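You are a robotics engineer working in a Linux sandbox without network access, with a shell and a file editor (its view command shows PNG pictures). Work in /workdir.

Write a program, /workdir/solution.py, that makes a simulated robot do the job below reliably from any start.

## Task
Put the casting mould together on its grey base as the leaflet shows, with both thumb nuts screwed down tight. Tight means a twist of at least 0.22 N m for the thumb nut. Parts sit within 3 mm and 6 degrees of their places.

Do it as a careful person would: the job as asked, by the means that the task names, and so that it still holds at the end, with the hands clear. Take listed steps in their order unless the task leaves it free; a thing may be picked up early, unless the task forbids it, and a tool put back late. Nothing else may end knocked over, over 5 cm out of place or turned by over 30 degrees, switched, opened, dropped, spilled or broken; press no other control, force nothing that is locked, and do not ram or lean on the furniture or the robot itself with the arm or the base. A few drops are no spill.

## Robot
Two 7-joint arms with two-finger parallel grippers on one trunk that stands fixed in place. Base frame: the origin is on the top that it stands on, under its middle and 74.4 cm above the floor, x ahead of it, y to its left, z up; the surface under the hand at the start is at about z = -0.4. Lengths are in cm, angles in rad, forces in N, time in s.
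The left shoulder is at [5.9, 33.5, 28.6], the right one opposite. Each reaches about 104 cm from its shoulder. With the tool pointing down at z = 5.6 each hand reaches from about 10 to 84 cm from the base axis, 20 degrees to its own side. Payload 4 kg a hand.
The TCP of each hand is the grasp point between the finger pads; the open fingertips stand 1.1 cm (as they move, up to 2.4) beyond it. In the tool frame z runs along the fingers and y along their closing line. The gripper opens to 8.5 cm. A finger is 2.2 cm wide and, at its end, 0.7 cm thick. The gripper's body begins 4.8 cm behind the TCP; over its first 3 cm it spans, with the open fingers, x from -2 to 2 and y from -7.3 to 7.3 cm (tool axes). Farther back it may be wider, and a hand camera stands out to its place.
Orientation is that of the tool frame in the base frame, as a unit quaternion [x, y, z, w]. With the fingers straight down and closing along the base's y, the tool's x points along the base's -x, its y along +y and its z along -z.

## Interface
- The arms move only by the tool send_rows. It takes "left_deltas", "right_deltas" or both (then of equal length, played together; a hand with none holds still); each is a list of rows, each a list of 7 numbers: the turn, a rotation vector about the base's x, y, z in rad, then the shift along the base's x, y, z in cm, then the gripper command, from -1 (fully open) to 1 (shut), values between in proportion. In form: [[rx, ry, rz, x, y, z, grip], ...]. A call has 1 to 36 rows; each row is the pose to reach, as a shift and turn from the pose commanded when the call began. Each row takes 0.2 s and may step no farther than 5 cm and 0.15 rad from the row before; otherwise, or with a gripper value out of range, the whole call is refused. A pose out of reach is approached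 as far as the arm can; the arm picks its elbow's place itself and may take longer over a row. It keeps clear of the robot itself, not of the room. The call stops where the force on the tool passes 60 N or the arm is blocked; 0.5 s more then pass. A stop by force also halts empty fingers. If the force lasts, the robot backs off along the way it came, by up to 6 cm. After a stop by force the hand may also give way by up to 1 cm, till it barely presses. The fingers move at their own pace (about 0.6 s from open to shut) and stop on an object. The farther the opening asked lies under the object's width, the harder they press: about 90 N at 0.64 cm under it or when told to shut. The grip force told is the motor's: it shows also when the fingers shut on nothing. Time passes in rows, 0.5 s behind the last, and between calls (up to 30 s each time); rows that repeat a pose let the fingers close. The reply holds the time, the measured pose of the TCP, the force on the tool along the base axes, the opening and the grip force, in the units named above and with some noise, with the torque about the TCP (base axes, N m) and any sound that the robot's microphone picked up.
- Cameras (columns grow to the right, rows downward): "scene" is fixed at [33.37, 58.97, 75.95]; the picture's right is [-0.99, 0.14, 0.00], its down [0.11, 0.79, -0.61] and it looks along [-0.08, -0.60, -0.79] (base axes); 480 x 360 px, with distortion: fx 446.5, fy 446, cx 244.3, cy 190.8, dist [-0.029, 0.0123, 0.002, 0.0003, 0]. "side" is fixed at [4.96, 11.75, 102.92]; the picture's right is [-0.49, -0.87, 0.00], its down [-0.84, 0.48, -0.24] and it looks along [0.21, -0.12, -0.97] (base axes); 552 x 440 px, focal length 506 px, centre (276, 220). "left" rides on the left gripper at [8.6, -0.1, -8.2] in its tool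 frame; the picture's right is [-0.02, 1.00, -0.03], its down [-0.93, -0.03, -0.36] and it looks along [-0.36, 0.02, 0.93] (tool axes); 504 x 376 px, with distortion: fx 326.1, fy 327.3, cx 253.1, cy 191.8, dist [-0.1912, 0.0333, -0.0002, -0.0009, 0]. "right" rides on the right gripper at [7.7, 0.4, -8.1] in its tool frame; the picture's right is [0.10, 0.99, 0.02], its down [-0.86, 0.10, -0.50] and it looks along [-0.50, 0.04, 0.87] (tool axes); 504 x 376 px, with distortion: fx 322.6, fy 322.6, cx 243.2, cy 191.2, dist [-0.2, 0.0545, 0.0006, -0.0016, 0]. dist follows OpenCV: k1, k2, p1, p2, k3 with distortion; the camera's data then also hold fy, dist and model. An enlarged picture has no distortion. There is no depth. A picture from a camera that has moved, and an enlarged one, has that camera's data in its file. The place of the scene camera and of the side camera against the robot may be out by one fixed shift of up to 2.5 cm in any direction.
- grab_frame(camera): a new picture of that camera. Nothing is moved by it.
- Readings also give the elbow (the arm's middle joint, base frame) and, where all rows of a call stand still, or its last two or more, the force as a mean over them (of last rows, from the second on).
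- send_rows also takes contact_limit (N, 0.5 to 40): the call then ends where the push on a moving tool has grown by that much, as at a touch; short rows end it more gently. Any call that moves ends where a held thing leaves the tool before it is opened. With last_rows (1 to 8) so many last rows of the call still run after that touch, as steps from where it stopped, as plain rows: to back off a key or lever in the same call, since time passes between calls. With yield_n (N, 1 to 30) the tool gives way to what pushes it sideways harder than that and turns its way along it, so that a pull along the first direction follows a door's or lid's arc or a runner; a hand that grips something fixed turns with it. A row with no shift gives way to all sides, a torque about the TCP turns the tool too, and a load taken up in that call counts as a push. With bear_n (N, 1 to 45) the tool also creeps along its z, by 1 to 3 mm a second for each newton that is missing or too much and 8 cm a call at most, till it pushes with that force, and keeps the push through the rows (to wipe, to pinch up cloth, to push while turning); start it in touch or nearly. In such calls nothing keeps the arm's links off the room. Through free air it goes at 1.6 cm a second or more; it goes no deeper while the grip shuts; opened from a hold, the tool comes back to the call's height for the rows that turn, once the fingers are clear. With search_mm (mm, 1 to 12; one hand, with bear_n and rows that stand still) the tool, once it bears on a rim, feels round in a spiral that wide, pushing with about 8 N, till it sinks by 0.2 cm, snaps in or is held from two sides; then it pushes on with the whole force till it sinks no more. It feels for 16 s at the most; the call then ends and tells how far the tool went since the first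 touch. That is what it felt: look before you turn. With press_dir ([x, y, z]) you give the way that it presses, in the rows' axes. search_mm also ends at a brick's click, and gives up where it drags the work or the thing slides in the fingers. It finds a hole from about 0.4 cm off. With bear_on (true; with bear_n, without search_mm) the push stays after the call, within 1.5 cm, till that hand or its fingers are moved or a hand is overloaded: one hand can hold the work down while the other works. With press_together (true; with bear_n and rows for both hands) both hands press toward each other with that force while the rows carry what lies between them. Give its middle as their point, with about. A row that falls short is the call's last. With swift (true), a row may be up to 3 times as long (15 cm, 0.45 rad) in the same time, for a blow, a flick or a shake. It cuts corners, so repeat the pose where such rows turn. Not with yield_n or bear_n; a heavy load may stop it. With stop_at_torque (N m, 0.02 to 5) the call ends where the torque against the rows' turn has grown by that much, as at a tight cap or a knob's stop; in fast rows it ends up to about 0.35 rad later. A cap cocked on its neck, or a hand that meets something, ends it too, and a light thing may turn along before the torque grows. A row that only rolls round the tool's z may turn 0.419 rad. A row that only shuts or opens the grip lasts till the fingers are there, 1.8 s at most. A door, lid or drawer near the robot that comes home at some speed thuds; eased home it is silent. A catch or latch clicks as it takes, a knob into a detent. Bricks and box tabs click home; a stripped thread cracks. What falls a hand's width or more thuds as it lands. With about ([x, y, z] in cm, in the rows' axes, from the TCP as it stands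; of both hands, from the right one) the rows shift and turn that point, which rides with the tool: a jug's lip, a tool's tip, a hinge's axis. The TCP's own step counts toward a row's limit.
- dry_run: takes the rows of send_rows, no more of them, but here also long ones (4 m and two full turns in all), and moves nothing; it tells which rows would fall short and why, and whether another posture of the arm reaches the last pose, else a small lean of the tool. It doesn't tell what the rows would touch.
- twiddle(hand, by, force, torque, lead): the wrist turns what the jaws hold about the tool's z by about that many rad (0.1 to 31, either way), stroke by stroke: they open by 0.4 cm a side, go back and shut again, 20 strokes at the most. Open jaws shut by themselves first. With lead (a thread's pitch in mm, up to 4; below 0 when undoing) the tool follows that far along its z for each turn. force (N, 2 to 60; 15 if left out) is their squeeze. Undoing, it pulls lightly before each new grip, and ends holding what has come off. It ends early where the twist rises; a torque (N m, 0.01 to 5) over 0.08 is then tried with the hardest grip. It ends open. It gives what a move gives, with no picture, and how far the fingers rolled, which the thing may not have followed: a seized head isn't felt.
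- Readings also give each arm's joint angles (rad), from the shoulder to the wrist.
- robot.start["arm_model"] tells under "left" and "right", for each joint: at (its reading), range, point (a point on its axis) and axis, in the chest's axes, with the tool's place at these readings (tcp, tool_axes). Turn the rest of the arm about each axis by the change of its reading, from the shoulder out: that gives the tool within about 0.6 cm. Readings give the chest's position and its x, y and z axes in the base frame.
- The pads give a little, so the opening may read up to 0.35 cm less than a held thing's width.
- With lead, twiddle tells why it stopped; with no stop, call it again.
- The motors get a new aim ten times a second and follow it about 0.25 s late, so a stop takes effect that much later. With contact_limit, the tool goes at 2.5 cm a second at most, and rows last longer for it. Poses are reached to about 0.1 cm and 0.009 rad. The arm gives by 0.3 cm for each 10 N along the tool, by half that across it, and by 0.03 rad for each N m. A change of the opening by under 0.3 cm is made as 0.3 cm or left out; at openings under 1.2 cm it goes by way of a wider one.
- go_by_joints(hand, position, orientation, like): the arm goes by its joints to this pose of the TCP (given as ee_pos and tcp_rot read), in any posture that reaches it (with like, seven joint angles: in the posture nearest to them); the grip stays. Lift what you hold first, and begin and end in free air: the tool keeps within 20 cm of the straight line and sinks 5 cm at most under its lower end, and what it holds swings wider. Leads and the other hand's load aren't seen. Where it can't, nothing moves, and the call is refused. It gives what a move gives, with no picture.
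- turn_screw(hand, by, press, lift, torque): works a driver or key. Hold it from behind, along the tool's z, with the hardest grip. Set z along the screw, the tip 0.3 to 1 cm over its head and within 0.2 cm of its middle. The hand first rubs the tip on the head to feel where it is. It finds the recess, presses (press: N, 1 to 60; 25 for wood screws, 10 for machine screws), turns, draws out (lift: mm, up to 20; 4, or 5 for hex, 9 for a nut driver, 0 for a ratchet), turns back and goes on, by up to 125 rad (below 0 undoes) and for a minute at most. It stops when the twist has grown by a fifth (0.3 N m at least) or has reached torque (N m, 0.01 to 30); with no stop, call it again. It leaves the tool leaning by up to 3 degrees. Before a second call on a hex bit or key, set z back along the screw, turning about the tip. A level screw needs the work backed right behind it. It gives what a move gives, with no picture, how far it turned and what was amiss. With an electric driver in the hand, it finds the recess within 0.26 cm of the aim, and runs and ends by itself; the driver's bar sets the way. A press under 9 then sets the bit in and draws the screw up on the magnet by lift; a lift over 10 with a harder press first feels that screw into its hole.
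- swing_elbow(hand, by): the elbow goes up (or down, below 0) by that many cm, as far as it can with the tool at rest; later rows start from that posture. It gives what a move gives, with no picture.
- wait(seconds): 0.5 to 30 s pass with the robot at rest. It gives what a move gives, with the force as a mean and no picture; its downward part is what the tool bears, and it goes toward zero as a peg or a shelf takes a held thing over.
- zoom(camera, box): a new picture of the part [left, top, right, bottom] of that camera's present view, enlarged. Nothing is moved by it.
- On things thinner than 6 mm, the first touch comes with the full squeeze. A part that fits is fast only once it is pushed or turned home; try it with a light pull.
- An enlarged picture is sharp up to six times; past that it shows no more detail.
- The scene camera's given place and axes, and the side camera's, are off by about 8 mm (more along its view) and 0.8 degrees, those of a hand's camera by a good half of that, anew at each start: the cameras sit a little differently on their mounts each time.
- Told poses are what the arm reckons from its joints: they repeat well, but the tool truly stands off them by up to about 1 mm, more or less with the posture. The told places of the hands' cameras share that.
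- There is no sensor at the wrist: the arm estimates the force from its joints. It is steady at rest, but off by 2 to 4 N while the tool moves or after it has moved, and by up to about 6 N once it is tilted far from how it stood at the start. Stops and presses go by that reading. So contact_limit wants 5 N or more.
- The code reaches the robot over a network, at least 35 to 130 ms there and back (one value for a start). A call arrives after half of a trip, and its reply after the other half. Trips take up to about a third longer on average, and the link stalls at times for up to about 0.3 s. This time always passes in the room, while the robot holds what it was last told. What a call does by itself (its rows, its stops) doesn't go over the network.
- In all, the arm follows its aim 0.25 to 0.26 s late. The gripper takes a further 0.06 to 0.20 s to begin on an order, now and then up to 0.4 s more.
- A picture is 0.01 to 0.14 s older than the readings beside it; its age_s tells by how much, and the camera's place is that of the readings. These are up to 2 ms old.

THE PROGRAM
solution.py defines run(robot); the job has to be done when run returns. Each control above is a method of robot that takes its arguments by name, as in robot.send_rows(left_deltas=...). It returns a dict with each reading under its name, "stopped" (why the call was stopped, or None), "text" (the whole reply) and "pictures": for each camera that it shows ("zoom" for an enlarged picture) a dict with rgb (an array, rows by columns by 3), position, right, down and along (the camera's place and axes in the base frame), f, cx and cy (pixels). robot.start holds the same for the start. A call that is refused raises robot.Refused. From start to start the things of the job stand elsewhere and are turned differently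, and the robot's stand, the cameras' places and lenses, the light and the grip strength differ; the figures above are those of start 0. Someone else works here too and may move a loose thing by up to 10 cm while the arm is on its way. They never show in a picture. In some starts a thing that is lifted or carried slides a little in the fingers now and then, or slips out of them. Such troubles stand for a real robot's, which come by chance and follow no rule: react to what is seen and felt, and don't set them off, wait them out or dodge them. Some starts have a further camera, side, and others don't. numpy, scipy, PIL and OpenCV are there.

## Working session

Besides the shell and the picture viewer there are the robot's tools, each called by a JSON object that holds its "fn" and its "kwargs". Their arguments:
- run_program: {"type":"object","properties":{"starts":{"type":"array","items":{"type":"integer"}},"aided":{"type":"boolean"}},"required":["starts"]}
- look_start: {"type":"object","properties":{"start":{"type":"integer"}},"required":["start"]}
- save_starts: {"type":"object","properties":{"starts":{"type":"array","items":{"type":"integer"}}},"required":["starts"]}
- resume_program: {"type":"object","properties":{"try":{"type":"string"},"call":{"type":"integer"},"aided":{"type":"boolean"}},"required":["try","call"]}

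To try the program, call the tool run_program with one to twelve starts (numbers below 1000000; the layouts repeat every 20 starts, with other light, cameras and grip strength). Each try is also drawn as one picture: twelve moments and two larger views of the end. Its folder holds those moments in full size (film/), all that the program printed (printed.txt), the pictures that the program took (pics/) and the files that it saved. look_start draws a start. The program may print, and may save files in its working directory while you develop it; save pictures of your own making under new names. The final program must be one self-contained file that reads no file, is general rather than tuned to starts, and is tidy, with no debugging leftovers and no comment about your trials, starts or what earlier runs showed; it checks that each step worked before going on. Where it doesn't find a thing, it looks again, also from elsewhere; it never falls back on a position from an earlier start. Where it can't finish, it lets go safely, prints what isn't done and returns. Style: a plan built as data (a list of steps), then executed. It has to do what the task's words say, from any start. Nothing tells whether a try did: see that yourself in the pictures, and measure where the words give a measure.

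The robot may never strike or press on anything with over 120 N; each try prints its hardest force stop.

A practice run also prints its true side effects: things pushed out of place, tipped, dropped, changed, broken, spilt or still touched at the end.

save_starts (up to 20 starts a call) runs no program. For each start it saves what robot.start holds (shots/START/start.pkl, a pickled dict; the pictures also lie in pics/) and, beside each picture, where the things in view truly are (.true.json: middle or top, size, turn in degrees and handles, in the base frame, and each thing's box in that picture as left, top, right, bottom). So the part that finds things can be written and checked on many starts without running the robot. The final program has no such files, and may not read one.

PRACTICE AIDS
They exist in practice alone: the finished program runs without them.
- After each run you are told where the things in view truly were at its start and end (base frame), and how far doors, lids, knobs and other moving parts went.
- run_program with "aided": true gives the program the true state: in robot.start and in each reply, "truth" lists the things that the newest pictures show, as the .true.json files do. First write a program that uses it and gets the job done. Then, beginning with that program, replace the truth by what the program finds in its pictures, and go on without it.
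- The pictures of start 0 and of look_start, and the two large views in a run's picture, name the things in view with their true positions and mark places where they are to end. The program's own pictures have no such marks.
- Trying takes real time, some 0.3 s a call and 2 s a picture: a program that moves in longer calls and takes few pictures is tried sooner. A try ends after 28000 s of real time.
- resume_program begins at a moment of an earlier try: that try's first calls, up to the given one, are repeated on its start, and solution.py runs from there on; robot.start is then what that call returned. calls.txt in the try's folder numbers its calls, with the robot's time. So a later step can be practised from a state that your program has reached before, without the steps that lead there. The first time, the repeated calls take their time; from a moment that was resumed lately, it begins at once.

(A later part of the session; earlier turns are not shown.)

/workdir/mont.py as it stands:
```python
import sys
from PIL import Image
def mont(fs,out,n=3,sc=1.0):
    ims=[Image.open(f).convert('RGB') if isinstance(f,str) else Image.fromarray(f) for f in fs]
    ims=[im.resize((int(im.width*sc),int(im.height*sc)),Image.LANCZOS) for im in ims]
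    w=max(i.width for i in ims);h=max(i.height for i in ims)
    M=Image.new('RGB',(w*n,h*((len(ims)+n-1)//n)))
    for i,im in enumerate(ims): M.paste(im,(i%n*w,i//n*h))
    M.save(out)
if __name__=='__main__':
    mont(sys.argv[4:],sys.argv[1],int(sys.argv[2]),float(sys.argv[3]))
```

```bash
cd /workdir && cat dev/lg.sh; head -c 9000 runs/034_start18/log.txt | cut -c1-220
```

```text
#!/bin/bash
# lg.sh run from to [pattern]
awk -v a=$2 -v b=$3 '$1>=a && $1<=b' /workdir/runs/$1/log.txt | sed -E "s/(right|left) joints allow[^]]*\]( \| )?//; s/'contact_limit': /cl/; s/check_//; s/d\(tool\)/d/; s/send_ //; s/  +/ /g; s/stops so far: [0-9]+( \| )?//; s/; the commanded pose is now the measured one//" | grep -E "${4:-.}" | cut -c1-${5:-200}
0 0 FURNISH -36.00,45.00 3.00,15.00
0 0 FURNISH -50.82,36.18 4.00,-8.82
665 0 STEP draw both nuts snug
666 1258   L go_by   -> 22.32,58.21,41.84 F -3,-1,-1 w 8.49 g 0 q -0.97,-0.10,0.03,1.60,0.00,1.55,-2.56 dq 0.03  
667 1260   R go_by   -> 26.50,16.79,14.49 F -2,-1,-0 w 4.25 g 0 q 1.17,0.69,-0.01,1.41,0.00,1.05,-0.81 dq 0.01  
668 1263   L go_by   -> 28.81,35.90,25.50 F -1,-2,-2 w 8.49 g 0 q -0.56,0.43,0.00,1.84,-0.31,1.64,-1.78 dq 0.00  
670 1263 fit r M 0.60/0.37 d -5,-13,-4 0,0,1
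670 1263 fit l M 0.60/0.42 d -1,-6,11 1,-1,-2
670 1263 fit check_nut nut 0.35/1.00 d -13,-5,-63 0,0,0
670 1263 SETBACK a thumb nut does not show on its stud
671 1265   R send_ 1x 0.00,0.01,-0.03  -> 26.47,16.84,14.47 F -1,0,0 w 4.25 g 0   right joints allow a turn about the tool's z of: [2.967, -4.538]
672 1267   R send_ 1x 0.00,0.00,0.00  -> 26.47,16.80,14.40 F -0,-1,1 w 8.53 g 0   right joints allow a turn about the tool's z of: [2.967, -4.538]
673 1269   R go_by   -> 28.08,13.76,28.00 F 1,1,-0 w 8.53 g 0 q 1.16,0.34,-0.02,1.58,0.10,0.96,-0.55 dq 0.02  
676 1276   L go_by   -> 39.36,29.84,18.12 F -1,-1,-1 w 8.49 g 0 q -0.15,0.52,0.00,1.74,-0.27,1.33,-0.57 dq 0.00  
677 1276 LEADS thumb nut 26,17: -0.10 23,7,5 cpu 11.6
679 1290   L go_by   -> 41.41,23.52,18.12 F -1,-3,-3 w 8.49 g 0 q -0.01,0.55,0.00,1.68,-0.33,1.33,-0.69 dq 0.00  
681 1294   R go_by   -> 45.90,1.78,27.60 F 2,0,-1 w 8.53 g 0 q 0.54,0.68,0.01,1.04,-0.32,1.61,-0.69 dq 0.01  
682 1294 LEADS thumb nut 28,10: 0.00 19,13,4 cpu 10.8
683 1309   L go_by   -> 22.25,58.19,41.86 F -0,-2,1 w 8.49 g 0 q -0.96,-0.10,0.04,1.60,0.00,1.55,-0.68 dq 0.04  
684 1312   R go_by   -> 28.87,21.64,27.99 F -0,-0,-1 w 8.53 g 0 q 1.19,0.51,-0.04,1.30,0.13,1.07,-0.59 dq 0.04  
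686 1315   R go_by   -> 12.47,9.69,28.20 F 3,1,0 w 8.53 g 0 q 1.51,0.19,-0.05,1.77,0.24,1.00,-0.45 dq 0.05  
688 1318   R go_by   -> 33.00,7.74,27.53 F -2,1,-1 w 8.53 g 0 q 0.81,0.61,0.02,1.18,-0.30,1.58,-0.55 dq 0.02  
690 1322   L go_by   -> 21.97,27.79,27.25 F -0,-5,-2 w 8.49 g 0 q -0.13,-0.08,-0.04,2.13,-0.21,1.40,-1.33 dq 0.04  
691 1322 LEADS thumb nut 14,9: 0.71 1,22,0 cpu 9.6
692 1336   L go_by   -> 22.33,58.18,41.89 F -2,-2,-1 w 8.49 g 0 q -0.98,-0.10,0.02,1.60,0.00,1.55,-1.33 dq 0.02  
693 1340   R go_by   -> 2.14,13.58,24.76 F 2,0,-2 w 8.53 g 0 q 1.63,0.13,-0.05,2.12,0.15,0.32,-0.06 dq 0.05  
695 1345   R go_by   -> 21.23,18.73,24.68 F -0,0,-2 w 8.53 g 0 q 1.01,0.59,0.00,1.36,-0.52,1.26,-0.17 dq 0.01  
697 1351   R go_by   -> 9.36,6.29,16.43 F 1,-0,-0 w 8.53 g 0 q 0.97,0.38,0.01,2.25,-1.14,0.77,-1.63 dq 0.01  
698 1351 LEADS thumb nut 1,22: 0.98 1,22,-0 cpu 11.1
698 1351 CONFIRM 0.81,21.89,-0.05 up 0.00,-0.00,1.00 cpu 13.7
698 1351 GRASP thumb nut none cpu 0.2
698 1351 GRASP thumb nut right cost 1.31 (0.48) tilt 15 w 3.1 from 0.8,21.9,-0.0 cpu 1.3
699 1367   R go_by   -> 1.89,20.80,13.60 F 1,-2,-2 w 8.53 g 0 q 1.55,0.60,0.02,1.65,-0.30,0.74,-2.12 dq 0.02  
700 1367 fit check_loose nut 0.72/1.00 d -8,2,1 0,0,-0
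701 1368   R send_ 1x 0.00,0.00,0.00  -> 1.89,20.79,13.58 F 1,-2,-2 w 4.28 g 0   right joints allow a turn about the tool's z of: [1.396, -1.745]
702 1370   R send_ 5x -0.75,0.73,-8.47  -> 1.10,21.56,5.09 F 1,-2,2 w 4.28 g 0   right joints allow a turn about the tool's z of: [1.396, -1.745]
703 1370 fit check_loose nut 0.73/1.00 d -6,0,2 0,-0,0
704 1372   R send_ 10x 0.06,-0.07,-2.97 {'contact_limit': 8} -> 1.18,21.39,2.14 F 0,-1,1 w 4.28 g 0  T -0.13,0.08,0.10 right joints allow a turn about the tool's z of: [1.396, -1.745]
704 1372 SINK -1,-8,0  F 0,-1,1
705 1374   R send_ 1x 0.00,0.00,0.00  -> 1.23,21.45,2.12 F 1,0,1 w 2.94 g 42   right joints allow a turn about the tool's z of: [1.396, -1.745]
706 1375   R send_ 4x 0.03,0.01,2.98  -> 1.20,21.45,5.17 F 1,1,-1 w 2.94 g 42   right joints allow a turn about the tool's z of: [1.396, -1.745]
707 1376   R send_ 5x 0.67,-0.66,8.47  -> 1.86,20.78,13.65 F 1,0,-3 w 2.94 g 42   right joints allow a turn about the tool's z of: [1.396, -1.745]
707 1376 PUT 0.75 33.0,-15.0,-0.0 cpu 0.4
708 1381   R go_by   -> 34.11,-16.08,13.55 F 0,1,-2 w 2.94 g 42 q 0.34,0.38,0.02,2.07,-0.32,0.84,-0.87 dq 0.02  
709 1385   L go_by   -> 35.81,4.88,15.82 F 1,-1,-2 w 8.49 g 0 q 0.10,0.77,-0.01,1.89,-0.96,1.30,-2.37 dq 0.01  
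711 1385 fit check_held nut 0.72/0.75 d -7,1,0 7,10,1
712 1389   R send_ 11x -0.73,0.73,-10.26  -> 33.30,-15.35,3.36 F 2,-0,-1 w 2.94 g 42   right joints allow a turn about the tool's z of: [2.967, -5.411]
714 1389 fit check_held nut 0.67/0.74 d 2,-2,-0 8,-26,-0
715 1390   R send_ 3x -0.01,0.05,-0.62  -> 33.34,-15.29,2.72 F 0,0,1 w 2.94 g 42   right joints allow a turn about the tool's z of: [2.967, -5.411]
716 1392   R send_ 6x -0.00,-0.00,-0.91 {'contact_limit': 8} -> 33.37,-15.27,2.13 F 1,-1,3 w 2.94 g 42  T -0.20,0.11,0.08 right joints allow a turn about the tool's z of: [2.967, -5.411] | stopped in row 6 (right hand): 
716 1392 SINK 4,3,33 stop F 1,-1,3
717 1393   R send_ 1x 0.00,0.00,0.00  -> 33.38,-15.27,2.12 F 1,-1,3 w 4.00 g 0   right joints allow a turn about the tool's z of: [2.967, -5.411]
718 1394   R send_ 4x 0.01,0.00,2.98  -> 33.31,-15.34,5.08 F -1,1,-1 w 4.00 g 0   right joints allow a turn about the tool's z of: [3.142, -5.411]
719 1396   R send_ 5x 0.74,-0.79,8.51  -> 34.04,-16.12,13.67 F 1,2,-2 w 4.00 g 0   right joints allow a turn about the tool's z of: [3.316, -5.76]
719 1396 GRASP thumb nut right cost 0.54 (0.35) tilt 0 w 3.1 from 33.0,-15.0,-0.0 cpu 0.4
720 1398   R send_ 1x 0.00,0.00,0.00  -> 34.04,-16.12,13.62 F 1,2,-2 w 8.53 g 0   right joints allow a turn about the tool's z of: [3.316, -5.76]
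721 1399   R go_by   -> 33.00,-14.95,13.52 F -1,0,0 w 8.53 g 0 q 0.57,0.30,-0.01,2.15,0.01,0.69,-0.59 dq 0.01  
722 1399 fit check_loose nut 0.82/1.00 d -1,-6,1 0,0,-0
723 1401   R send_ 1x 0.00,0.00,0.00  -> 32.99,-14.96,13.49 F -1,-0,-0 w 4.28 g 0   right joints allow a turn about the tool's z of: [4.014, -5.061]
724 1403   R send_ 5x 0.02,0.02,-8.49  -> 32.97,-15.01,4.99 F 2,1,0 w 4.28 g 0   right joints allow a turn about the tool's z of: [3.665, -4.887]
725 1403 fit check_loose nut 0.68/1.00 d -3,-2,1 0,0,-0
726 1405   R send_ 10x 0.05,0.05,-2.98 {'contact_limit': 8} -> 33.12,-14.92,2.06 F 0,0,3 w 4.28 g 0  T -0.20,0.17,-0.09 right joints allow a turn about the tool's z of: [3.665, -4.887]
726 1405 SINK 8,-0,3  F 0,0,3
727 1407   R send_ 1x 0.00,0.00,0.00  -> 33.12,-14.92,2.07 F 0,1,3 w 3.07 g 42   right joints allow a turn about the tool's z of: [3.665, -4.887]
728 1408   R send_ 4x 0.02,-0.00,2.96  -> 33.06,-14.91,5.04 F -0,-1,-1 w 3.07 g 42   right joints allow a turn about the tool's z of: [3.665, -4.887]
729 1410   R send_ 5x -0.09,-0.08,8.49  -> 32.98,-14.99,13.53 F 1,-1,-1 w 3.07 g 42   right joints allow a turn about the tool's z of: [4.014, -5.061]
729 1410 PUT 0.15 26.5,16.7,9.1 cpu 0.1
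730 1413   L go_by   -> 22.32,58.19,41.84 F -1,-2,0 w 8.49 g 0 q -0.97,-0.10,0.02,1.60,0.00,1.55,-2.37 dq 0.03  
731 1416   R go_by   -> 26.44,16.64,13.70 F 1,-1,-1 w 3.07 g 42 q 1.17,0.69,-0.00,1.43,-0.00,1.02,-1.19 dq 0.01  
732 1418   L go_by   -> 21.45,35.69,25.49 F -1,-3,-2 w 8.49 g 0 q -0.94,0.36,0.01,2.12,-0.36,1.58,-1.98 dq 0.01  
734 1418 fit r M 0.79/0.38 d 1,-4,-1 1,0,6
734 1418 fit l M 0.77/0.41 d 2,3,15 -2,-0,-5
734 1418 fit check_held nut 0.75/0.79 d -13,1,11 -3,22,6
735 1420   R send_ 2x 0.16,-0.02,-1.11  -> 26.66,16.63,12.71 F 1,1,0 w 3.07 g 42   right joints allow a turn about the tool's z of: [2.618, -4.887]
737 1420 fit r M 0.76/0.30 d -1,3,2 1,1,-1
737 1420 fit l M 0.76/0.35 d 8,-12,3 -2,-0,-2
737 1420 fit check_held nut 0.77/0.79 d -2,-1,-0 0,-2,0
738 1422   R send_ 3x -0.00,-0.00,-0.63  -> 26.64,16.65,12.02 F -0,2,-0 w 3.07 g 42   right joints allow a turn about the tool's z of: [2.618, -5.061]
739 1424   R send_ 7x -0.01,-0.01,-1.04 {'contact_limit': 8} -> 26.60,16.66,11.37 F -1,-1,4 w 3.07 g 41  T -0.47,0.09,-0.17 right joints allow a turn about the tool's z of: [2.618, -5.061]
739 1424 SINK -3,4,39  F -1,-1,4
740 1457   R twidd  {'by': 6.283185307179586, 'torque': 0.07, 'lead': 1.2735625480972907} -> 26.50,16.67,11.22 F 0,-0,0 w 4.56 g 0  T -0.16,0.08,-0.15 fingers rolled: 6.283 | strokes: 4
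741 1458   R send_ 4x 0.00,0.00,3.00  -> 26.48,16.65,14.24 F 2,-1,-2 w 4.28 g 0   right joints allow a turn about the tool's z of: [2.618, -4.887]
743 1458 fit r M 0.78/0.32 d 0,2,-1 0,1,-2
743 1458 fit l M 0.71/0.36 d 9,-14,3 -3,-1,-1
743 1458 fit check_seated nut 0.73/1.00 d -2,1,-14 25,16,0
744 1460   R send_ 1x -0.02,-0.01,-0.44  -> 26.50,16.67,13.77 F 1,-0,-1 w 4.28 g 0   right joints allow a turn about the tool's z of: [2.618, -5.061]
745 1462   R go_by   -> 26.43,16.68,15.17 F -0,-0,-1 w 4.28 g 0 q 1.18,0.67,0.01,1.41,-0.01,1.06,-1.57 dq 0.01  
747 1462 fit r M 0.71/0.38 d -0,2,3 0,1,2
747 1462 fit l M 0.70/0.48 d 5,-11,3 -1,-0,-5
747 1462 fit check_nut nut 0.75/1.00 d 0,0,1 -0,0,0
747 1462 NUTGAP 0.750 cpu 0.7
748 1466  
```

```bash
cd /workdir && dev/lg.sh 034_start18 748 856 . 190 | grep -v "fit [rl] M"
```

```text
748 1466 R 14x -0.03,-0.01,-4.00 {cl8} -> 26.36,16.58,11.08 F 2,2,0 w 4.25 g 0 T -0.34,0.30,-0.04 
748 1466 SINK -4,-9,-9 F 2,2,0
749 1528 R twidd {'by': 30.0, 'torque': 0.07, 'lead': 1.2735625480972907} -> 26.38,16.64,10.86 F 1,1,2 w 4.50 g 0 T -0.28,0.20,-0.02 fingers rolled: 14.486 | strokes: 6
750 1601 R twidd {'by': 29.915767944014366, 'torque': 0.07, 'lead': 1.2735625480972907} -> 26.31,16.77,10.45 F 1,0,0 w 4.50 g 0 T -0.25,0.04,-0.08 fingers rolled: 15.708 | strokes: 6
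751 1655 R twidd {'by': 14.207767944014366, 'torque': 0.07, 'lead': 1.2735625480972907} -> 26.38,16.69,10.22 F 1,-1,-1 w 4.50 g 0 T -0.03,0.12,-0.05 fingers rolled: 8.151 | strokes: 5 | stop
752 1656 R 1x 0.00,0.00,0.00 -> 26.38,16.69,10.22 F 1,-1,-1 w 4.19 g 0 
753 1658 R 5x -0.00,-0.01,3.91 -> 26.42,16.67,14.13 F -0,0,-0 w 4.19 g 0 
754 1658 R 2x 0.01,-0.03,1.00 -> 26.40,16.68,15.17 F -1,0,-1 w 4.19 g 0 
756 1658 fit nut nut 0.48/1.00 d -1,1,6 -0,0,0
756 1658 NUTGAP 0.815 cpu 0.8
757 1662 R go_by -> 26.39,16.67,15.27 F 1,1,0 w 4.15 g 0 q 1.18,0.67,0.01,1.41,-0.01,1.06,-1.96 dq 0.01 
759 1662 fit nut nut 0.58/1.00 d -9,10,-62 -0,0,-0
759 1662 NUTGAP 0.196 cpu 0.9
760 1666 R 16x 0.08,-0.09,-4.69 {cl8} -> 26.51,16.57,10.54 F 2,0,-1 w 4.15 g 0 T -0.36,0.30,-0.13 
760 1666 SINK 4,-1,-4 F 2,0,-1
761 1678 R twidd {'by': 17.061930912148764, 'torque': 0.07, 'lead': 1.2735625480972907} -> 26.51,16.56,10.52 F 0,2,-0 w 4.56 g 0 T -0.47,0.15,-0.10 fingers rolled: 0.035 | strokes: 2 | stopp
762 1679 R 1x 0.00,0.00,0.00 -> 26.51,16.56,10.52 F 0,2,-0 w 4.28 g 0 
763 1680 R 5x 0.01,0.01,3.73 -> 26.53,16.63,14.26 F 2,2,-0 w 4.28 g 0 
764 1681 R 1x -0.11,0.07,0.99 -> 26.44,16.61,15.25 F -2,0,-1 w 4.28 g 0 
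766 1681 fit nut nut 0.68/1.00 d 8,-9,-24 -0,0,0
766 1681 NUTGAP -0.040 cpu 0.9
767 1685 R go_by -> 26.13,-2.64,14.39 F 1,2,0 w 4.28 g 0 q 0.98,0.35,0.01,2.02,-0.02,0.76,-2.54 dq 0.01 
768 1688 L go_by -> 28.89,17.28,24.16 F 1,-1,-1 w 8.49 g 0 q -0.19,0.50,0.02,2.06,-0.70,1.50,-2.32 dq 0.02 
770 1688 fit nut nut 0.72/1.00 d 1,0,-1 0,-0,0
770 1688 NUTGAP 0.050 cpu 0.8
771 1692 R 14x 0.07,0.15,-4.02 {cl8} -> 26.23,-2.41,10.31 F 1,0,-0 w 4.28 g 0 T -0.26,0.11,-0.09 
771 1692 SINK 3,8,-6 F 1,0,-0
772 1738 R twidd {'by': 9.853941364466312, 'torque': 0.07, 'lead': 1.2735625480972907} -> 26.05,-2.58,10.18 F 0,0,2 w 4.53 g 0 T -0.31,0.08,-0.15 fingers rolled: 5.027 | strokes: 4 | stopped
773 1740 R 1x 0.00,0.00,0.00 -> 26.05,-2.58,10.17 F 0,0,2 w 4.25 g 0 
774 1741 R 4x 0.02,-0.00,3.15 -> 26.05,-2.59,13.32 F -0,1,-3 w 4.25 g 0 
775 1746 R 20x 0.08,0.01,1.00 -> 26.15,-2.58,14.30 F 0,2,-1 w 4.25 g 0 
777 1746 fit nut nut 0.67/1.00 d 2,3,-4 -0,0,-0
777 1746 NUTGAP 0.013 cpu 0.8
777 1746 STEP tighten the first nut
777 1746 TEAM left cost 2.09 (1.44) tilt 0 w 3.1 from 26.5,16.7,8.3 6.0 brace 33.8,-3.6,2.3 cpu 3.2
778 1751 L 1x 0.00,0.00,0.00 -> 28.91,17.33,24.16 F 1,-1,-1 w 4.31 g 0 
779 1754 L go_by -> 26.53,16.72,14.36 F -1,-3,0 w 4.31 g 0 q 0.63,0.17,-0.05,2.31,0.02,0.67,-2.62 dq 0.05 
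780 1756 R 1x 0.00,0.00,0.00 -> 26.16,-2.59,14.30 F 0,2,-1 w 0.00 g 33 
781 1762 R go_by -> 39.55,-3.70,13.24 F 0,-1,1 w 0.00 g 33 q 0.50,0.88,-0.02,1.26,-0.28,1.54,-0.45 dq 0.02 
783 1762 fit nut nut 0.84/1.00 d 1,-1,0 -0,-0,-0
783 1762 NUTGAP -0.037 cpu 0.7
784 1765 R 4x -1.53,0.05,-4.88 -> 37.98,-3.62,8.28 F 1,0,1 w 0.00 g 33 
785 1769 R 17x -2.83,0.03,-4.08 {cl8} -> 35.18,-3.60,4.28 F 1,2,0 w 0.00 g 33 T -0.35,0.31,0.05 
785 1769 SINK 1,1,3 F 1,2,0
786 1771 R 10x 0.00,0.01,-1.18 {cl8} -> 35.19,-3.57,4.00 F 1,1,2 w 0.00 g 33 T -0.21,0.24,-0.05 stopped in row 7 (right hand): the force on the tool changed by as much as was asked; the comm
786 1771 SINK 1,3,92 stop F 1,1,2
787 1773 R 8x 0.00,0.00,0.00 {'bear_n': 20, 'press_dir': [0, 0, -1], 'bear_on': True} -> 35.20,-3.57,3.99 F -2,-3,22 w 0.00 g 32 T -0.31,0.40,-0.07 
788 1776 L 14x -0.15,-0.00,-3.93 {cl8} -> 26.31,16.75,10.47 F -0,-2,-2 w 4.31 g 0 T 0.48,-0.15,-0.15 
788 1776 SINK -7,3,4 F -0,-2,-2
789 1777 L 1x 0.00,0.00,0.00 -> 26.39,16.75,10.48 F 2,-0,-1 w 3.01 g 42 
790 1778 L 1x 0.01,-0.02,-0.03 -> 26.41,16.75,10.47 F 2,-2,2 w 3.01 g 42 
791 1779 L 1x -0.01,-0.02,-0.02 -> 26.41,16.75,10.47 F 2,-0,4 w 3.01 g 42 
792 1780 L 1x -0.01,-0.02,-0.02 -> 26.42,16.75,10.47 F 1,-2,2 w 3.01 g 42 
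793 1780 L 1x -0.02,-0.02,-0.02 -> 26.42,16.76,10.46 F 1,-2,3 w 3.01 g 42 
794 1781 L 1x -0.02,-0.02,-0.01 -> 26.43,16.73,10.45 F 2,-1,2 w 3.01 g 42 
795 1782 L 1x -0.02,-0.01,-0.01 -> 26.43,16.66,10.45 F 3,-1,2 w 3.04 g 42 
796 1783 L 1x -0.02,0.03,-0.01 -> 26.43,16.63,10.44 F 1,-2,1 w 3.04 g 42 
797 1783 L 1x -0.02,0.04,-0.01 -> 26.43,16.64,10.42 F 3,-2,0 w 3.07 g 42 
798 1784 L 1x -0.02,0.03,0.00 -> 26.43,16.64,10.41 F 4,-1,2 w 3.07 g 42 
799 1785 L 1x -0.02,0.03,0.01 -> 26.43,16.62,10.40 F 3,-2,-0 w 3.04 g 42 
800 1786 L 1x -0.02,0.04,0.01 -> 26.44,16.68,10.40 F 4,-5,0 w 3.04 g 42 
801 1786 L 1x -0.03,0.02,0.01 -> 26.45,16.69,10.40 F 4,-3,0 w 3.01 g 41 
802 1787 L 1x -0.03,0.01,0.01 -> 26.45,16.70,10.41 F 6,-2,1 w 3.01 g 42 
803 1788 L 1x -0.03,0.01,0.01 -> 26.46,16.70,10.41 F 7,-3,-1 w 2.94 g 42 
804 1789 L 1x -0.04,0.01,0.01 -> 26.45,16.68,10.42 F 6,-5,1 w 3.01 g 41 
805 1790 L 1x -0.03,0.02,0.00 -> 26.46,16.72,10.42 F 8,-3,1 w 3.01 g 42 
806 1791 L 1x 0.00,0.00,0.00 -> 26.46,16.72,10.42 F -0,-3,1 w 4.31 g 0 
807 1792 L 3x 0.02,0.00,2.50 -> 26.02,16.88,12.87 F 0,-1,-1 w 4.31 g 0 
808 1794 L 9x 0.12,-0.08,0.53 -> 26.14,16.77,13.37 F -0,-2,0 w 4.31 g 0 
808 1794 STROKE False n 16 mean 0.17: 4,2,4,1,4,3,3,3,1,1,-2,-1,-2,1,4,2 cpu 0.1
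810 1794 fit nut nut 0.81/1.00 d 1,-1,1 -0,-0,-0
810 1794 NUTGAP -0.023 cpu 0.7
811 1798 L 10x 0.10,-0.01,-2.95 {cl8} -> 26.29,16.77,10.45 F 1,-3,-0 w 4.31 g 0 T 0.60,0.02,-0.18 
811 1798 SINK -9,4,-0 F 1,-3,-0
812 1799 L 1x 0.00,0.00,0.00 -> 26.39,16.81,10.49 F 3,-1,0 w 3.04 g 42 
813 1800 L 1x 0.01,-0.04,-0.02 -> 26.39,16.79,10.49 F 2,-1,2 w 3.04 g 42 
814 1801 L 1x -0.01,-0.03,-0.02 -> 26.41,16.72,10.49 F 1,-1,4 w 3.01 g 42 
815 1802 L 1x -0.02,0.01,-0.02 -> 26.40,16.74,10.48 F 4,-2,2 w 3.01 g 42 
816 1802 L 1x -0.01,-0.00,-0.01 -> 26.41,16.73,10.48 F 2,-2,2 w 2.94 g 42 
817 1803 L 1x -0.02,0.00,-0.01 -> 26.41,16.75,10.46 F 3,-1,1 w 3.01 g 41 
818 1804 L 1x -0.02,-0.01,-0.00 -> 26.43,16.72,10.45 F 4,-1,2 w 3.04 g 42 
819 1804 L 1x -0.02,0.01,0.00 -> 26.43,16.69,10.45 F 4,0,2 w 3.04 g 42 
820 1805 L 1x -0.02,0.02,0.00 -> 26.44,16.70,10.44 F 3,-1,1 w 3.04 g 42 
821 1806 L 1x -0.03,0.02,0.01 -> 26.43,16.68,10.44 F 6,-3,-1 w 3.07 g 41 
822 1807 L 1x -0.02,0.02,0.01 -> 26.44,16.69,10.45 F 7,-4,-1 w 3.07 g 41 
823 1808 L 1x -0.03,0.02,0.00 -> 26.44,16.69,10.45 F 7,-4,-1 w 3.04 g 42 
824 1808 L 1x -0.03,0.02,0.00 -> 26.43,16.66,10.44 F 8,-2,-2 w 3.04 g 42 
825 1809 L 1x -0.02,0.03,0.01 -> 26.43,16.66,10.45 F 6,-2,-1 w 3.01 g 41 
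826 1810 L 1x -0.02,0.03,0.00 -> 26.44,16.68,10.46 F 7,-2,1 w 3.01 g 42 
827 1811 L 1x -0.03,0.02,-0.00 -> 26.44,16.68,10.46 F 8,-5,-0 w 2.94 g 41 
828 1811 L 1x -0.03,0.02,-0.00 -> 26.44,16.68,10.45 F 10,-4,0 w 3.01 g 42 
829 1813 L 1x 0.00,0.00,0.00 -> 26.44,16.68,10.45 F 1,-3,-0 w 4.31 g 0 
830 1814 L 3x 0.02,-0.02,2.50 -> 25.97,16.87,12.89 F -1,-2,-2 w 4.31 g 0 
831 1816 L 8x 0.15,-0.03,0.53 -> 26.13,16.87,13.45 F -0,-2,-0 w 4.31 g 0 
831 1816 STROKE False n 32 mean -0.01: -1,-1,-3,-0,2,2,2,1,0,-1,-2,-2,-3,-2,2,3 cpu 0.1
833 1816 fit nut nut 0.83/1.00 d 0,0,-1 -0,-0,-0
833 1816 NUTGAP -0.033 cpu 0.6
834 1819 L 10x 0.12,-0.08,-3.00 {cl8} -> 26.24,16.78,10.43 F -0,-3,-1 w 4.31 g 0 T 0.41,-0.31,0.06 
834 1819 SINK -14,6,-2 F -0,-3,-1
835 1821 L 1x 0.00,0.00,0.00 -> 26.35,16.82,10.47 F 2,-2,-1 w 3.04 g 42 
836 1822 L 1x 0.05,-0.06,-0.00 -> 26.36,16.80,10.47 F 2,-1,-1 w 3.04 g 42 
837 1823 L 1x 0.01,-0.04,-0.01 -> 26.38,16.77,10.46 F 2,-1,-1 w 3.04 g 41 
838 1823 L 1x 0.00,-0.02,-0.00 -> 26.39,16.70,10.44 F 2,-0,1 w 3.01 g 42 
839 1824 L 1x -0.00,0.01,0.01 -> 26.41,16.67,10.44 F 2,-1,-1 w 2.94 g 42 
840 1825 L 1x -0.01,0.02,0.01 -> 26.41,16.69,10.44 F 2,-2,-1 w 3.01 g 42 
841 1826 L 1x -0.01,0.01,0.01 -> 26.40,16.70,10.44 F 2,-2,-2 w 3.01 g 42 
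842 1827 L 1x -0.01,0.01,0.01 -> 26.41,16.71,10.44 F 2,-1,-0 w 3.04 g 42 
843 1828 L 1x -0.01,0.00,0.01 -> 26.41,16.71,10.44 F 1,-2,-2 w 3.04 g 42 
844 1828 L 1x -0.01,0.00,0.01 -> 26.41,16.69,10.44 F 2,-2,0 w 3.07 g 42 
845 1829 L 1x -0.01,0.01,0.01 -> 26.42,16.68,10.44 F 2,-3,-0 w 3.07 g 42 
846 1830 L 1x -0.02,0.02,0.01 -> 26.42,16.70,10.45 F 4,-2,-2 w 3.04 g 42 
847 1830 L 1x -0.02,0.01,0.00 -> 26.43,16.71,10.45 F 5,-3,-2 w 3.04 g 42 
848 1831 L 1x -0.02,0.00,0.00 -> 26.41,16.66,10.46 F 6,-4,-2 w 3.01 g 42 
849 1832 L 1x -0.01,0.03,-0.00 -> 26.41,16.65,10.47 F 6,-5,-2 w 3.01 g 42 
850 1833 L 1x -0.01,0.03,-0.01 -> 26.44,16.64,10.49 F 6,-4,-2 w 2.94 g 41 
851 1834 L 1x -0.02,0.03,-0.02 -> 26.44,16.66,10.49 F 5,-4,0 w 3.01 g 42 
852 1835 L 1x 0.00,0.00,0.00 -> 26.43,16.66,10.50 F -0,-2,-0 w 4.28 g 0 
853 1836 L 3x 0.01,-0.02,2.52 -> 26.14,16.81,13.04 F -0,-2,-2 w 4.28 g 0 
854 1838 L 8x 0.09,-0.01,0.43 -> 26.23,16.82,13.38 F 0,-2,-2 w 4.28 g 0 
854 1838 STROKE False n 48 mean 0.06: 1,1,-0,0,1,3,1,1,1,-0,-0,-0,-1,-2,1,3 cpu 0.1
856 1838 fit nut nut 0.85/1.00 d 0,1,-2 -0,-0,-0
856 1838 NUTGAP -0.048 cpu 0.6
```

```bash
cd /workdir && grep -i "crack\|sound\|click\|thud\|heard" runs/034_start18/log.txt | head; ls runs/034_start18/pics | wc -l; ls runs/034_start18/pics | sed -n 30,70p | tr '\n' ' '; cat src/d_arm.py
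```

```text
610
1159_zoom.png 1160_zoom.json 1160_zoom.png 1182_zoom.json 1182_zoom.png 1183_zoom.json 1183_zoom.png 1205_zoom.json 1205_zoom.png 1206_zoom.json 1206_zoom.png 1228_zoom.json 1228_zoom.png 1229_zoom.json 1229_zoom.png 1251_zoom.json 1251_zoom.png 1252_zoom.json 1252_zoom.png 1275_zoom.json 1275_zoom.png 1276_zoom.json 1276_zoom.png 1298_zoom.json 1298_zoom.png 1299_zoom.json 1299_zoom.png 1321_zoom.json 1321_zoom.png 1322_zoom.json 1322_zoom.png 1328_zoom.json 1328_zoom.png 1329_zoom.json 1329_zoom.png 1355_zoom.json 1355_zoom.png 1356_zoom.json 1356_zoom.png 1379_zoom.json 1379_zoom.png 
# ---------------------------------------------------------------- the arms

DOWN = turn(PI * Y)
WIDEST = 8.5
GAPE = 1.2  # how much wider than a part the fingers open to pass it
SHUT_TIPS = Shape(rim(rectangle(1.1, 0.75), 0, 0.2), [box((-1.1, 1.1), (-0.75, 0.75), (-0.6, 0))])


class Setback(Exception):
    """An attempt failed in a way that another one may mend."""


class Refusal(Setback):
    """A move could not be made as it was asked for."""


def fingertip(opening):
    """How far the fingertips stand beyond the TCP."""
    return np.sqrt(5.75 ** 2 - (opening / 2 - 0.55) ** 2) - 3.33


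def finger_boxes(opening):
    tip, pad = fingertip(opening), opening / 2
    tiers = [(1.1, pad, pad + 0.75, tip, tip - 0.6), (1.1, pad, pad + 1.35, tip - 0.6, tip - 3.7),
             (1.4, pad, pad + 3.1, tip - 3.7, tip - 5.6), (1.95, pad, pad + 1.4, tip - 3.7, -4.5),
             (1.95, 0.6, pad + 1.2, -4.0, -7.0), (0.9, 3.0, 4.6 + pad / 2, tip - 5.0, -6.0),
             (0.9, 3.0, 6.3 + pad / 4, -5.0, -9.0)]
    return [box((-x, x), (i * y0, i * y1), zs) for x, y0, y1, *zs in tiers for i in BOTH]


def skin(boxes, step):
    """Points all over the boxes, as balls (x, y, z, radius) without size."""
    points = []
    for b in boxes:
        axes = [np.linspace(-h, h, int(2 * h / step) + 2) for h in b.half]
        grid = np.stack(np.meshgrid(*axes), -1).reshape(-1, 3)
        grid = apply(b.pose, grid[(np.abs(grid) > b.half - 1e-6).any(1)])
        points.append(grid[b.gap(grid) < 0.2 * b.corner + 1e-3])
    points = np.vstack(points)
    return np.c_[points, np.zeros(len(points))]


def carried(poses, balls):
    """The balls, given in a frame, at each of that frame's poses."""
    return np.vstack([np.c_[apply(pose, balls[:, :3]), balls[:, 3]] for pose in poses])


def clearance(balls, solids, enough=3.0):
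    """The least gap between balls and solids, as far as it is under `enough`."""
    low = (balls[:, :3] - balls[:, 3:]).min(0) - enough
    high = (balls[:, :3] + balls[:, 3:]).max(0) + enough
    for solid in solids:
        middle, span = solid.pose[:3, 3], np.abs(solid.pose[:3, :3]) @ solid.half
        if (middle + span > low).all() and (middle - span < high).all():
            near = balls[(np.abs(balls[:, :3] - middle) < span + balls[:, 3:] + enough).all(1)]
            if len(near):
                enough = min(enough, (solid.gap(near[:, :3]) - near[:, 3]).min())
    return enough


class Chain:
    """The kinematics of one arm."""

    def __init__(self, model, chest):
        self.limits = np.array(model["range"])
        self.points, self.axes = np.array(model["point"]) + chest, unit(np.array(model["axis"]))
        self.tcp = make_pose(np.add(model["tcp"], chest), model["tool_axes"])
        upright = self.frames(-np.array([model["at"]]))[0]
        self.tcp = upright[6] @ self.tcp
        self.points = np.array([apply(f, p) for f, p in zip(upright, self.points)])
        self.axes = np.round([f[:3, :3] @ a for f, a in zip(upright, self.axes)])

    def frames(self, joints):
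        """How each link is displaced, for each row of joint angles."""
        frame, frames = np.eye(4), []
        for point, axis, angles in zip(self.points, self.axes, joints.T):
            step = np.tile(np.eye(4), (len(angles), 1, 1))
            step[:, :3, :3] = Rotation.from_rotvec(angles[:, None] * axis).as_matrix()
            step[:, :3, 3] = point - step[:, :3, :3] @ point
            frame = frame @ step
            frames.append(frame)
        return np.stack(frames, 1)

    def tools(self, joints):
        return self.frames(joints)[:, 6] @ self.tcp

    def balls(self, joints):
        """Balls that cover the arm from above the shoulder to the gripper's palm."""
        frames = self.frames(np.atleast_2d(joints))
        shoulder, elbow, wrist = (frames[:, i, :3] @ np.r_[self.points[i], 1] for i in (1, 3, 5))
        tcp = (frames[:, 6] @ self.tcp)[:, :3, 3]
        balls = [(elbow, 6.0), (wrist, 5.0)]
        balls += [(shoulder + t * (elbow - shoulder), 4.9) for t in np.linspace(0.4, 0.9, 6)]
        balls += [(elbow + t * (wrist - elbow), 4.3) for t in np.linspace(0.15, 0.85, 6)]
        balls += [(wrist + t * (tcp - wrist), 4.2) for t in np.linspace(0.12, 0.66, 6)]
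        return np.vstack([np.c_[middle, np.full(len(middle), r)] for middle, r in balls])

    def postures(self, pose):
        """Joint angles for a pose, for several elbow places and both wrist flips, and their costs."""
        swivel = np.repeat([0, -0.3, 0.3, -0.6, 0.6, -1.0, 1.0], 2)
        flip, sign = np.resize(BOTH, len(swivel)), self.axes[:, 2]
        upper, fore = np.diff(self.points[[1, 3, 5], 2])
        goal = apply(pose @ inverse(self.tcp), self.points[5])
        aim = np.tile(goal - np.r_[self.points[0, :2], self.points[1, 2]], (len(swivel), 1))
        for _ in range(3):
            bend = np.arccos(np.clip(((aim ** 2).sum(1) - upper ** 2 - fore ** 2) / (2 * upper * fore), -1, 1))
            out, aside = fore * np.sin(bend) * [np.cos(swivel), sign[2] * np.sin(swivel)]
            radial = np.sqrt(np.maximum((aim[:, :2] ** 2).sum(1) - aside ** 2, 0))
            joints = np.c_[sign[0] * (np.arctan2(aim[:, 1], aim[:, 0]) - np.arctan2(aside, radial)),
                           np.arctan2(radial, aim[:, 2]) - np.arctan2(out, upper + fore * np.cos(bend)),
                           swivel, bend]
            forearm = self.frames(joints)[:, 3]
            miss = goal - forearm[:, :3] @ np.r_[self.points[5], 1]
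            aim += miss
        w = forearm[:, :3, :3].transpose(0, 2, 1) @ pose[:3, :3] @ self.tcp[:3, :3].T
        joints = np.c_[joints, sign[4] * np.arctan2(flip * w[:, 1, 2], flip * w[:, 0, 2]),
                       flip * np.arccos(np.clip(w[:, 2, 2], -1, 1)),
                       sign[6] * np.arctan2(flip * w[:, 2, 1], -flip * w[:, 2, 0])]
        spare = np.minimum(joints - self.limits[:, 0], self.limits[:, 1] - joints).min(1)
        cost = (0.6 * np.abs(swivel) + 0.2 * np.abs(joints[:, 4]) + 4 * np.maximum(0.3 - spare, 0)
                + 3 * np.maximum(0.35 - np.abs(joints[:, 5]), 0) + 2 * np.maximum(0.9 - bend, 0))
        possible = (spare > 0.06) & (bend > 0.4) & (np.linalg.norm(miss, axis=1) < 0.3)
        return joints, np.where(possible, cost, np.inf)


class Hand:
    """One arm with its gripper and camera."""

    def __init__(self, robot, name, readings):
        self.robot, self.name, self.readings = robot, name, readings
        self.chain = Chain(robot.start["arm_model"][name], robot.start["chest position"])
        self.lens = Picture(robot.start["pictures"][name])
        self.told_mount = inverse(self.pose) @ self.lens.told
        self.correction, self.balance = np.eye(4), 1.0
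        self.aim, self.asked = self.pose, WIDEST
        self.load, self.hold = None, None  # the part in the fingers, and the tool's pose in its frame
        self.width = 0.0                   # the part's width between the fingers
        self.attempts = 0                  # how often it was tried to place the part with this grip
        self.visit = None                  # the access by which the hand has gone in among things

    def read(self, what):
        return np.array(self.readings[f"{self.name}_{what}"])

    @property
    def pose(self):
        return shift(self.read("ee_pos")) @ turn(Rotation.from_quat(self.read("tcp_rot")).as_rotvec())

    @property
    def joints(self):
        return self.read("joint angles")

    @property
    def opening(self):
        return float(self.read("width"))

    @property
    def mount(self):
        return self.told_mount @ self.correction

    def balls(self, opening, step):
        """Balls, in the tool's frame, that cover the fingers, the palm and the cameras on the wrist."""
        return np.vstack([skin(finger_boxes(opening), step), self.body()])

    def body(self):
        return np.array([(*apply(self.mount, -1.2 * Z), 3.0), (-4.0, 0, -9.0, 2.8),
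                         *((5.6, y, -16.3, 2.4) for y in (-3, 0, 3)), *((0, 0, -z, 4.2) for z in (10, 15, 20))])

    def call(self, control, **arguments):
        try:
            reply = getattr(self.robot, control)(**arguments)
        except self.robot.Refused as refusal:
            raise Refusal(f"the {self.name} arm refused {control}: {refusal}") from None
        self.readings.update({key: value for key, value in reply.items() if key.startswith(HANDS)})
        if control != "zoom":
            self.aim = self.pose
        if part := self.load:
            part.pose = self.pose @ inverse(self.hold)
            if not self.feels(self.width) or "left the tool" in (reply["stopped"] or ""):
                part.astray, self.load, self.asked = True, None, self.width + GAPE
                raise Setback(f"a {part.kind.name} slipped out of the fingers")
        return reply

    def feels(self, width):
        """Whether the fingers have stopped on something this wide."""
        return -min(0.4, width / 2) < self.opening - width < 0.3

    def send(self, changes, **options):
        grip = float(np.clip(1 - 2 * self.asked / WIDEST, -1, 1))
        rows = [[*map(float, change[3:]), *map(float, change[:3]), grip] for change in changes]
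        aim = moved(self.aim, changes[-1])
        reply = self.call("send_rows", **{f"{self.name}_deltas": rows}, **options)
        self.aim = moved(aim, difference(aim, self.pose) * (1 if reply["stopped"] else 0.45))
        return reply

    def move(self, goal, step=2.5, **options):
        """Goes straight to a pose, in rows of about `step`."""
        change = difference(self.aim, goal)
        count = int(max(np.linalg.norm(change[:3]) / step, np.linalg.norm(change[3:]) / 0.1)) + 1
        return self.send(np.linspace(0, change, min(count, 36) + 1)[1:], **options)

    def sink(self, goal, step, way=Z):
        """Lines up with a pose and goes to it against `way`, or as far as the first touch."""
        change = difference(self.aim, goal)
        depth = change[:3] @ way
        left = np.linspace(depth, 0, min(int(abs(depth) / step) + 1, 36) + 1)[1:]
        self.send(change - np.outer(left, np.r_[way, 0, 0, 0]), contact_limit=8)

    def grip(self, opening):
        self.asked = opening
        if abs(opening - self.opening) > 0.2:
            self.send(np.zeros((1, 6)))

    def leave(self):
        """Comes out from among things the way it went in."""
        if visit := self.visit:
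            if not self.load:
                self.grip(self.asked)
            depth = difference(self.pose, visit.gate)[:3] @ visit.way
            if depth > 0.2:
                self.move(shift(depth * visit.way) @ self.pose, 0.9)
            self.move(visit.hover.pose, 2)
            self.visit = None

    def swing(self, goal, joints):
        """Goes to a pose by the joints."""
        reply = self.call("go_by_joints", hand=self.name, position=goal[:3, 3].tolist(),
                          orientation=Rotation.from_matrix(goal[:3, :3]).as_quat().tolist(), like=joints.tolist())
        if reply["stopped"] or distance(self.pose, goal) > 2:
            raise Setback(f"the {self.name} arm stopped on its way: {reply['stopped']}")

    def twist(self, by, torque, pitch):
        """Screws a nut on by so much; tells whether the twist rose to the torque before that."""
        while by > 0.3:
            reply = self.call("twiddle", hand=self.name, by=float(min(by, 30)), torque=torque, lead=float(10 * pitch))
            self.asked = self.width + GAPE
            if reply["stopped"]:
                return "rose to the torque" in reply["stopped"]
            by -= max(reply["fingers rolled"], 1)
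        return False

    def facing(self, eye, target):
        """The tool poses at which the camera looks from a place at a target."""
        return [pointing(eye, target) @ turn(roll * Z) @ inverse(self.mount) for roll in np.arange(12) * PI / 6]

    def picture(self, low, high):
        """An enlarged picture of a part of the view, given in shares of its width and height."""
        corners = np.r_[low * self.lens.size, high * self.lens.size]
        data = self.call("zoom", camera=self.name, box=corners.tolist())["pictures"]["zoom"]
        picture = Picture(data, self)
        self.correct(picture)
        tool = self.tool_in(picture)
        picture.fingers = [b.at(tool) for b in finger_boxes(self.opening)]
        return picture

    def correct(self, picture):
        picture.pose = picture.told @ self.correction
        picture.rgb = (picture.raw * self.balance).astype(np.float32)

    def picture_of(self, points, border):
        """A picture that the points fill, with so many cm round them."""
        camera = self.pose @ self.mount
        around = points[:, None] + border * np.r_[camera[:3, :2].T, -camera[:3, :2].T]
        shares = np.clip(self.lens.project(around.reshape(-1, 3), camera) / self.lens.size, 0, 1)
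        half = np.clip(np.ptp(shares, axis=0).max() / 2, 0.1, 0.5)
        middle = np.clip((shares.min(0) + shares.max(0)) / 2, half, 1 - half)
        return self.picture(middle - half, middle + half)

    def tool_in(self, picture):
        """The tool's pose at the time of a picture."""
        return picture.told @ inverse(self.told_mount)
```

```bash
cd /workdir && ls runs/034_start18/pics | grep png | sort -n | sed -n 30,75p | tr '\n' ' '; python3 mont.py v/m.png 4 0.6 runs/034_start18/pics/{782,809,832,855,783,810,833,856}_zoom.png; grep -n "nut_model" -A14 src/b_kit.py | head -50
```

```text
803_zoom.png 804_zoom.png 813_zoom.png 814_zoom.png 816_zoom.png 817_zoom.png 823_zoom.png 824_zoom.png 828_zoom.png 829_zoom.png 835_zoom.png 836_zoom.png 841_zoom.png 842_zoom.png 869_zoom.png 870_zoom.png 892_zoom.png 893_zoom.png 915_zoom.png 916_zoom.png 938_zoom.png 939_zoom.png 962_zoom.png 963_zoom.png 985_zoom.png 986_zoom.png 1008_zoom.png 1009_zoom.png 1031_zoom.png 1032_zoom.png 1054_zoom.png 1055_zoom.png 1078_zoom.png 1079_zoom.png 1085_zoom.png 1086_zoom.png 1112_zoom.png 1113_zoom.png 1135_zoom.png 1136_zoom.png 1159_zoom.png 1160_zoom.png 1182_zoom.png 1183_zoom.png 1205_zoom.png 1206_zoom.png 90:def nut_model():
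91-    head, boss = (-0.16, NUT_HALF), (-NUT_HALF, 0)
92-    edges = prism(circle(NUT_RADIUS), *head, 0.1, 0.08) + prism(circle(0.7), *boss, 0.1, 0.0)
93-    edges += [row for i in BOTH for row in rim(circle(0.35), i * NUT_HALF, 0.06, flat=True)]
94-    return edges, [column(0, 0, NUT_RADIUS, head), column(0, 0, 0.7, boss)]
95-
96-
97-@dataclass(frozen=True)
98-class Colour:
99-    """Ranges of hue (degrees), saturation and brightness, with the base's grey at 90."""
100-    hue: tuple = (0, 360)
101-    saturation: tuple = (0, 1)
102-    brightness: float = 0
103-
104-    def mask(self, rgb):
--
155:NUT = Kind("thumb nut", nut_model, Colour((28, 62), (0.4, 1)), 0, STUD_TOP - COLLAR_TOP - NUT_TRAVEL,
156-           pinches([(0, 0, 0.45)], 2 * NUT_RADIUS), pinches([(0, 0, 0.4)], 2 * NUT_HALF, 2, SIDEWAYS))
157-KINDS = (COLLAR, WALL, BLUE_DIVIDER, YELLOW_DIVIDER, ROUND_CORE, SQUARE_CORE, NUT, POST)Traceback (most recent call last):
  File "/workdir/mont.py", line 11, in <module>
    mont(sys.argv[4:],sys.argv[1],int(sys.argv[2]),float(sys.argv[3]))
    ~~~~^^^^^^^^^^^^^^^^^^^^^^^^^^^^^^^^^^^^^^^^^^^^^^^^^^^^^^^^^^^^^^
  File "/workdir/mont.py", line 4, in mont
    ims=[Image.open(f).convert('RGB') if isinstance(f,str) else Image.fromarray(f) for f in fs]
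         ~~~~~~~~~~^^^
    fp = builtins.open(filename, "rb")
FileNotFoundError: [Errno 2] No such file or directory: 'runs/034_start18/pics/782_zoom.png'
```

View /workdir/v/m.png

```text
The path /workdir/v/m.png does not exist. Please provide a valid path.
```

```bash
cd /workdir && python3 mont.py v/m.png 4 0.6 runs/034_start18/pics/{841,869,892,915,842,870,893,916}_zoom.png; grep -n "T \S*" runs/034_start18/log.txt | grep " L " | sed -n 1,60p | grep -o " T [-0-9.,]*" | cut -d, -f3 | tr '\n' ' '
```

```text
-0.15 -0.18 0.06 -0.19 -0.11 0.00 0.00 -0.11 -0.09 -0.13 -0.23 -0.17 -0.07 -0.09 -0.13 -0.21 -0.17 -0.19 -0.10 -0.12 -0.08 -0.09 0.05 -0.16 -0.01 -0.23 -0.09 -0.13 -0.23 -0.09 -0.24 -0.20 -0.05 -0.27 -0.11 -0.10 -0.34 -0.18 -0.18 -0.06 -0.10 -0.03 -0.13 -0.06 -0.11 -0.24 -0.11 -0.10 -0.14 -0.19 0.05 -0.21 -0.25 -0.28 -0.33 -0.12 -0.08 -0.03 -0.03 -0.07 
```

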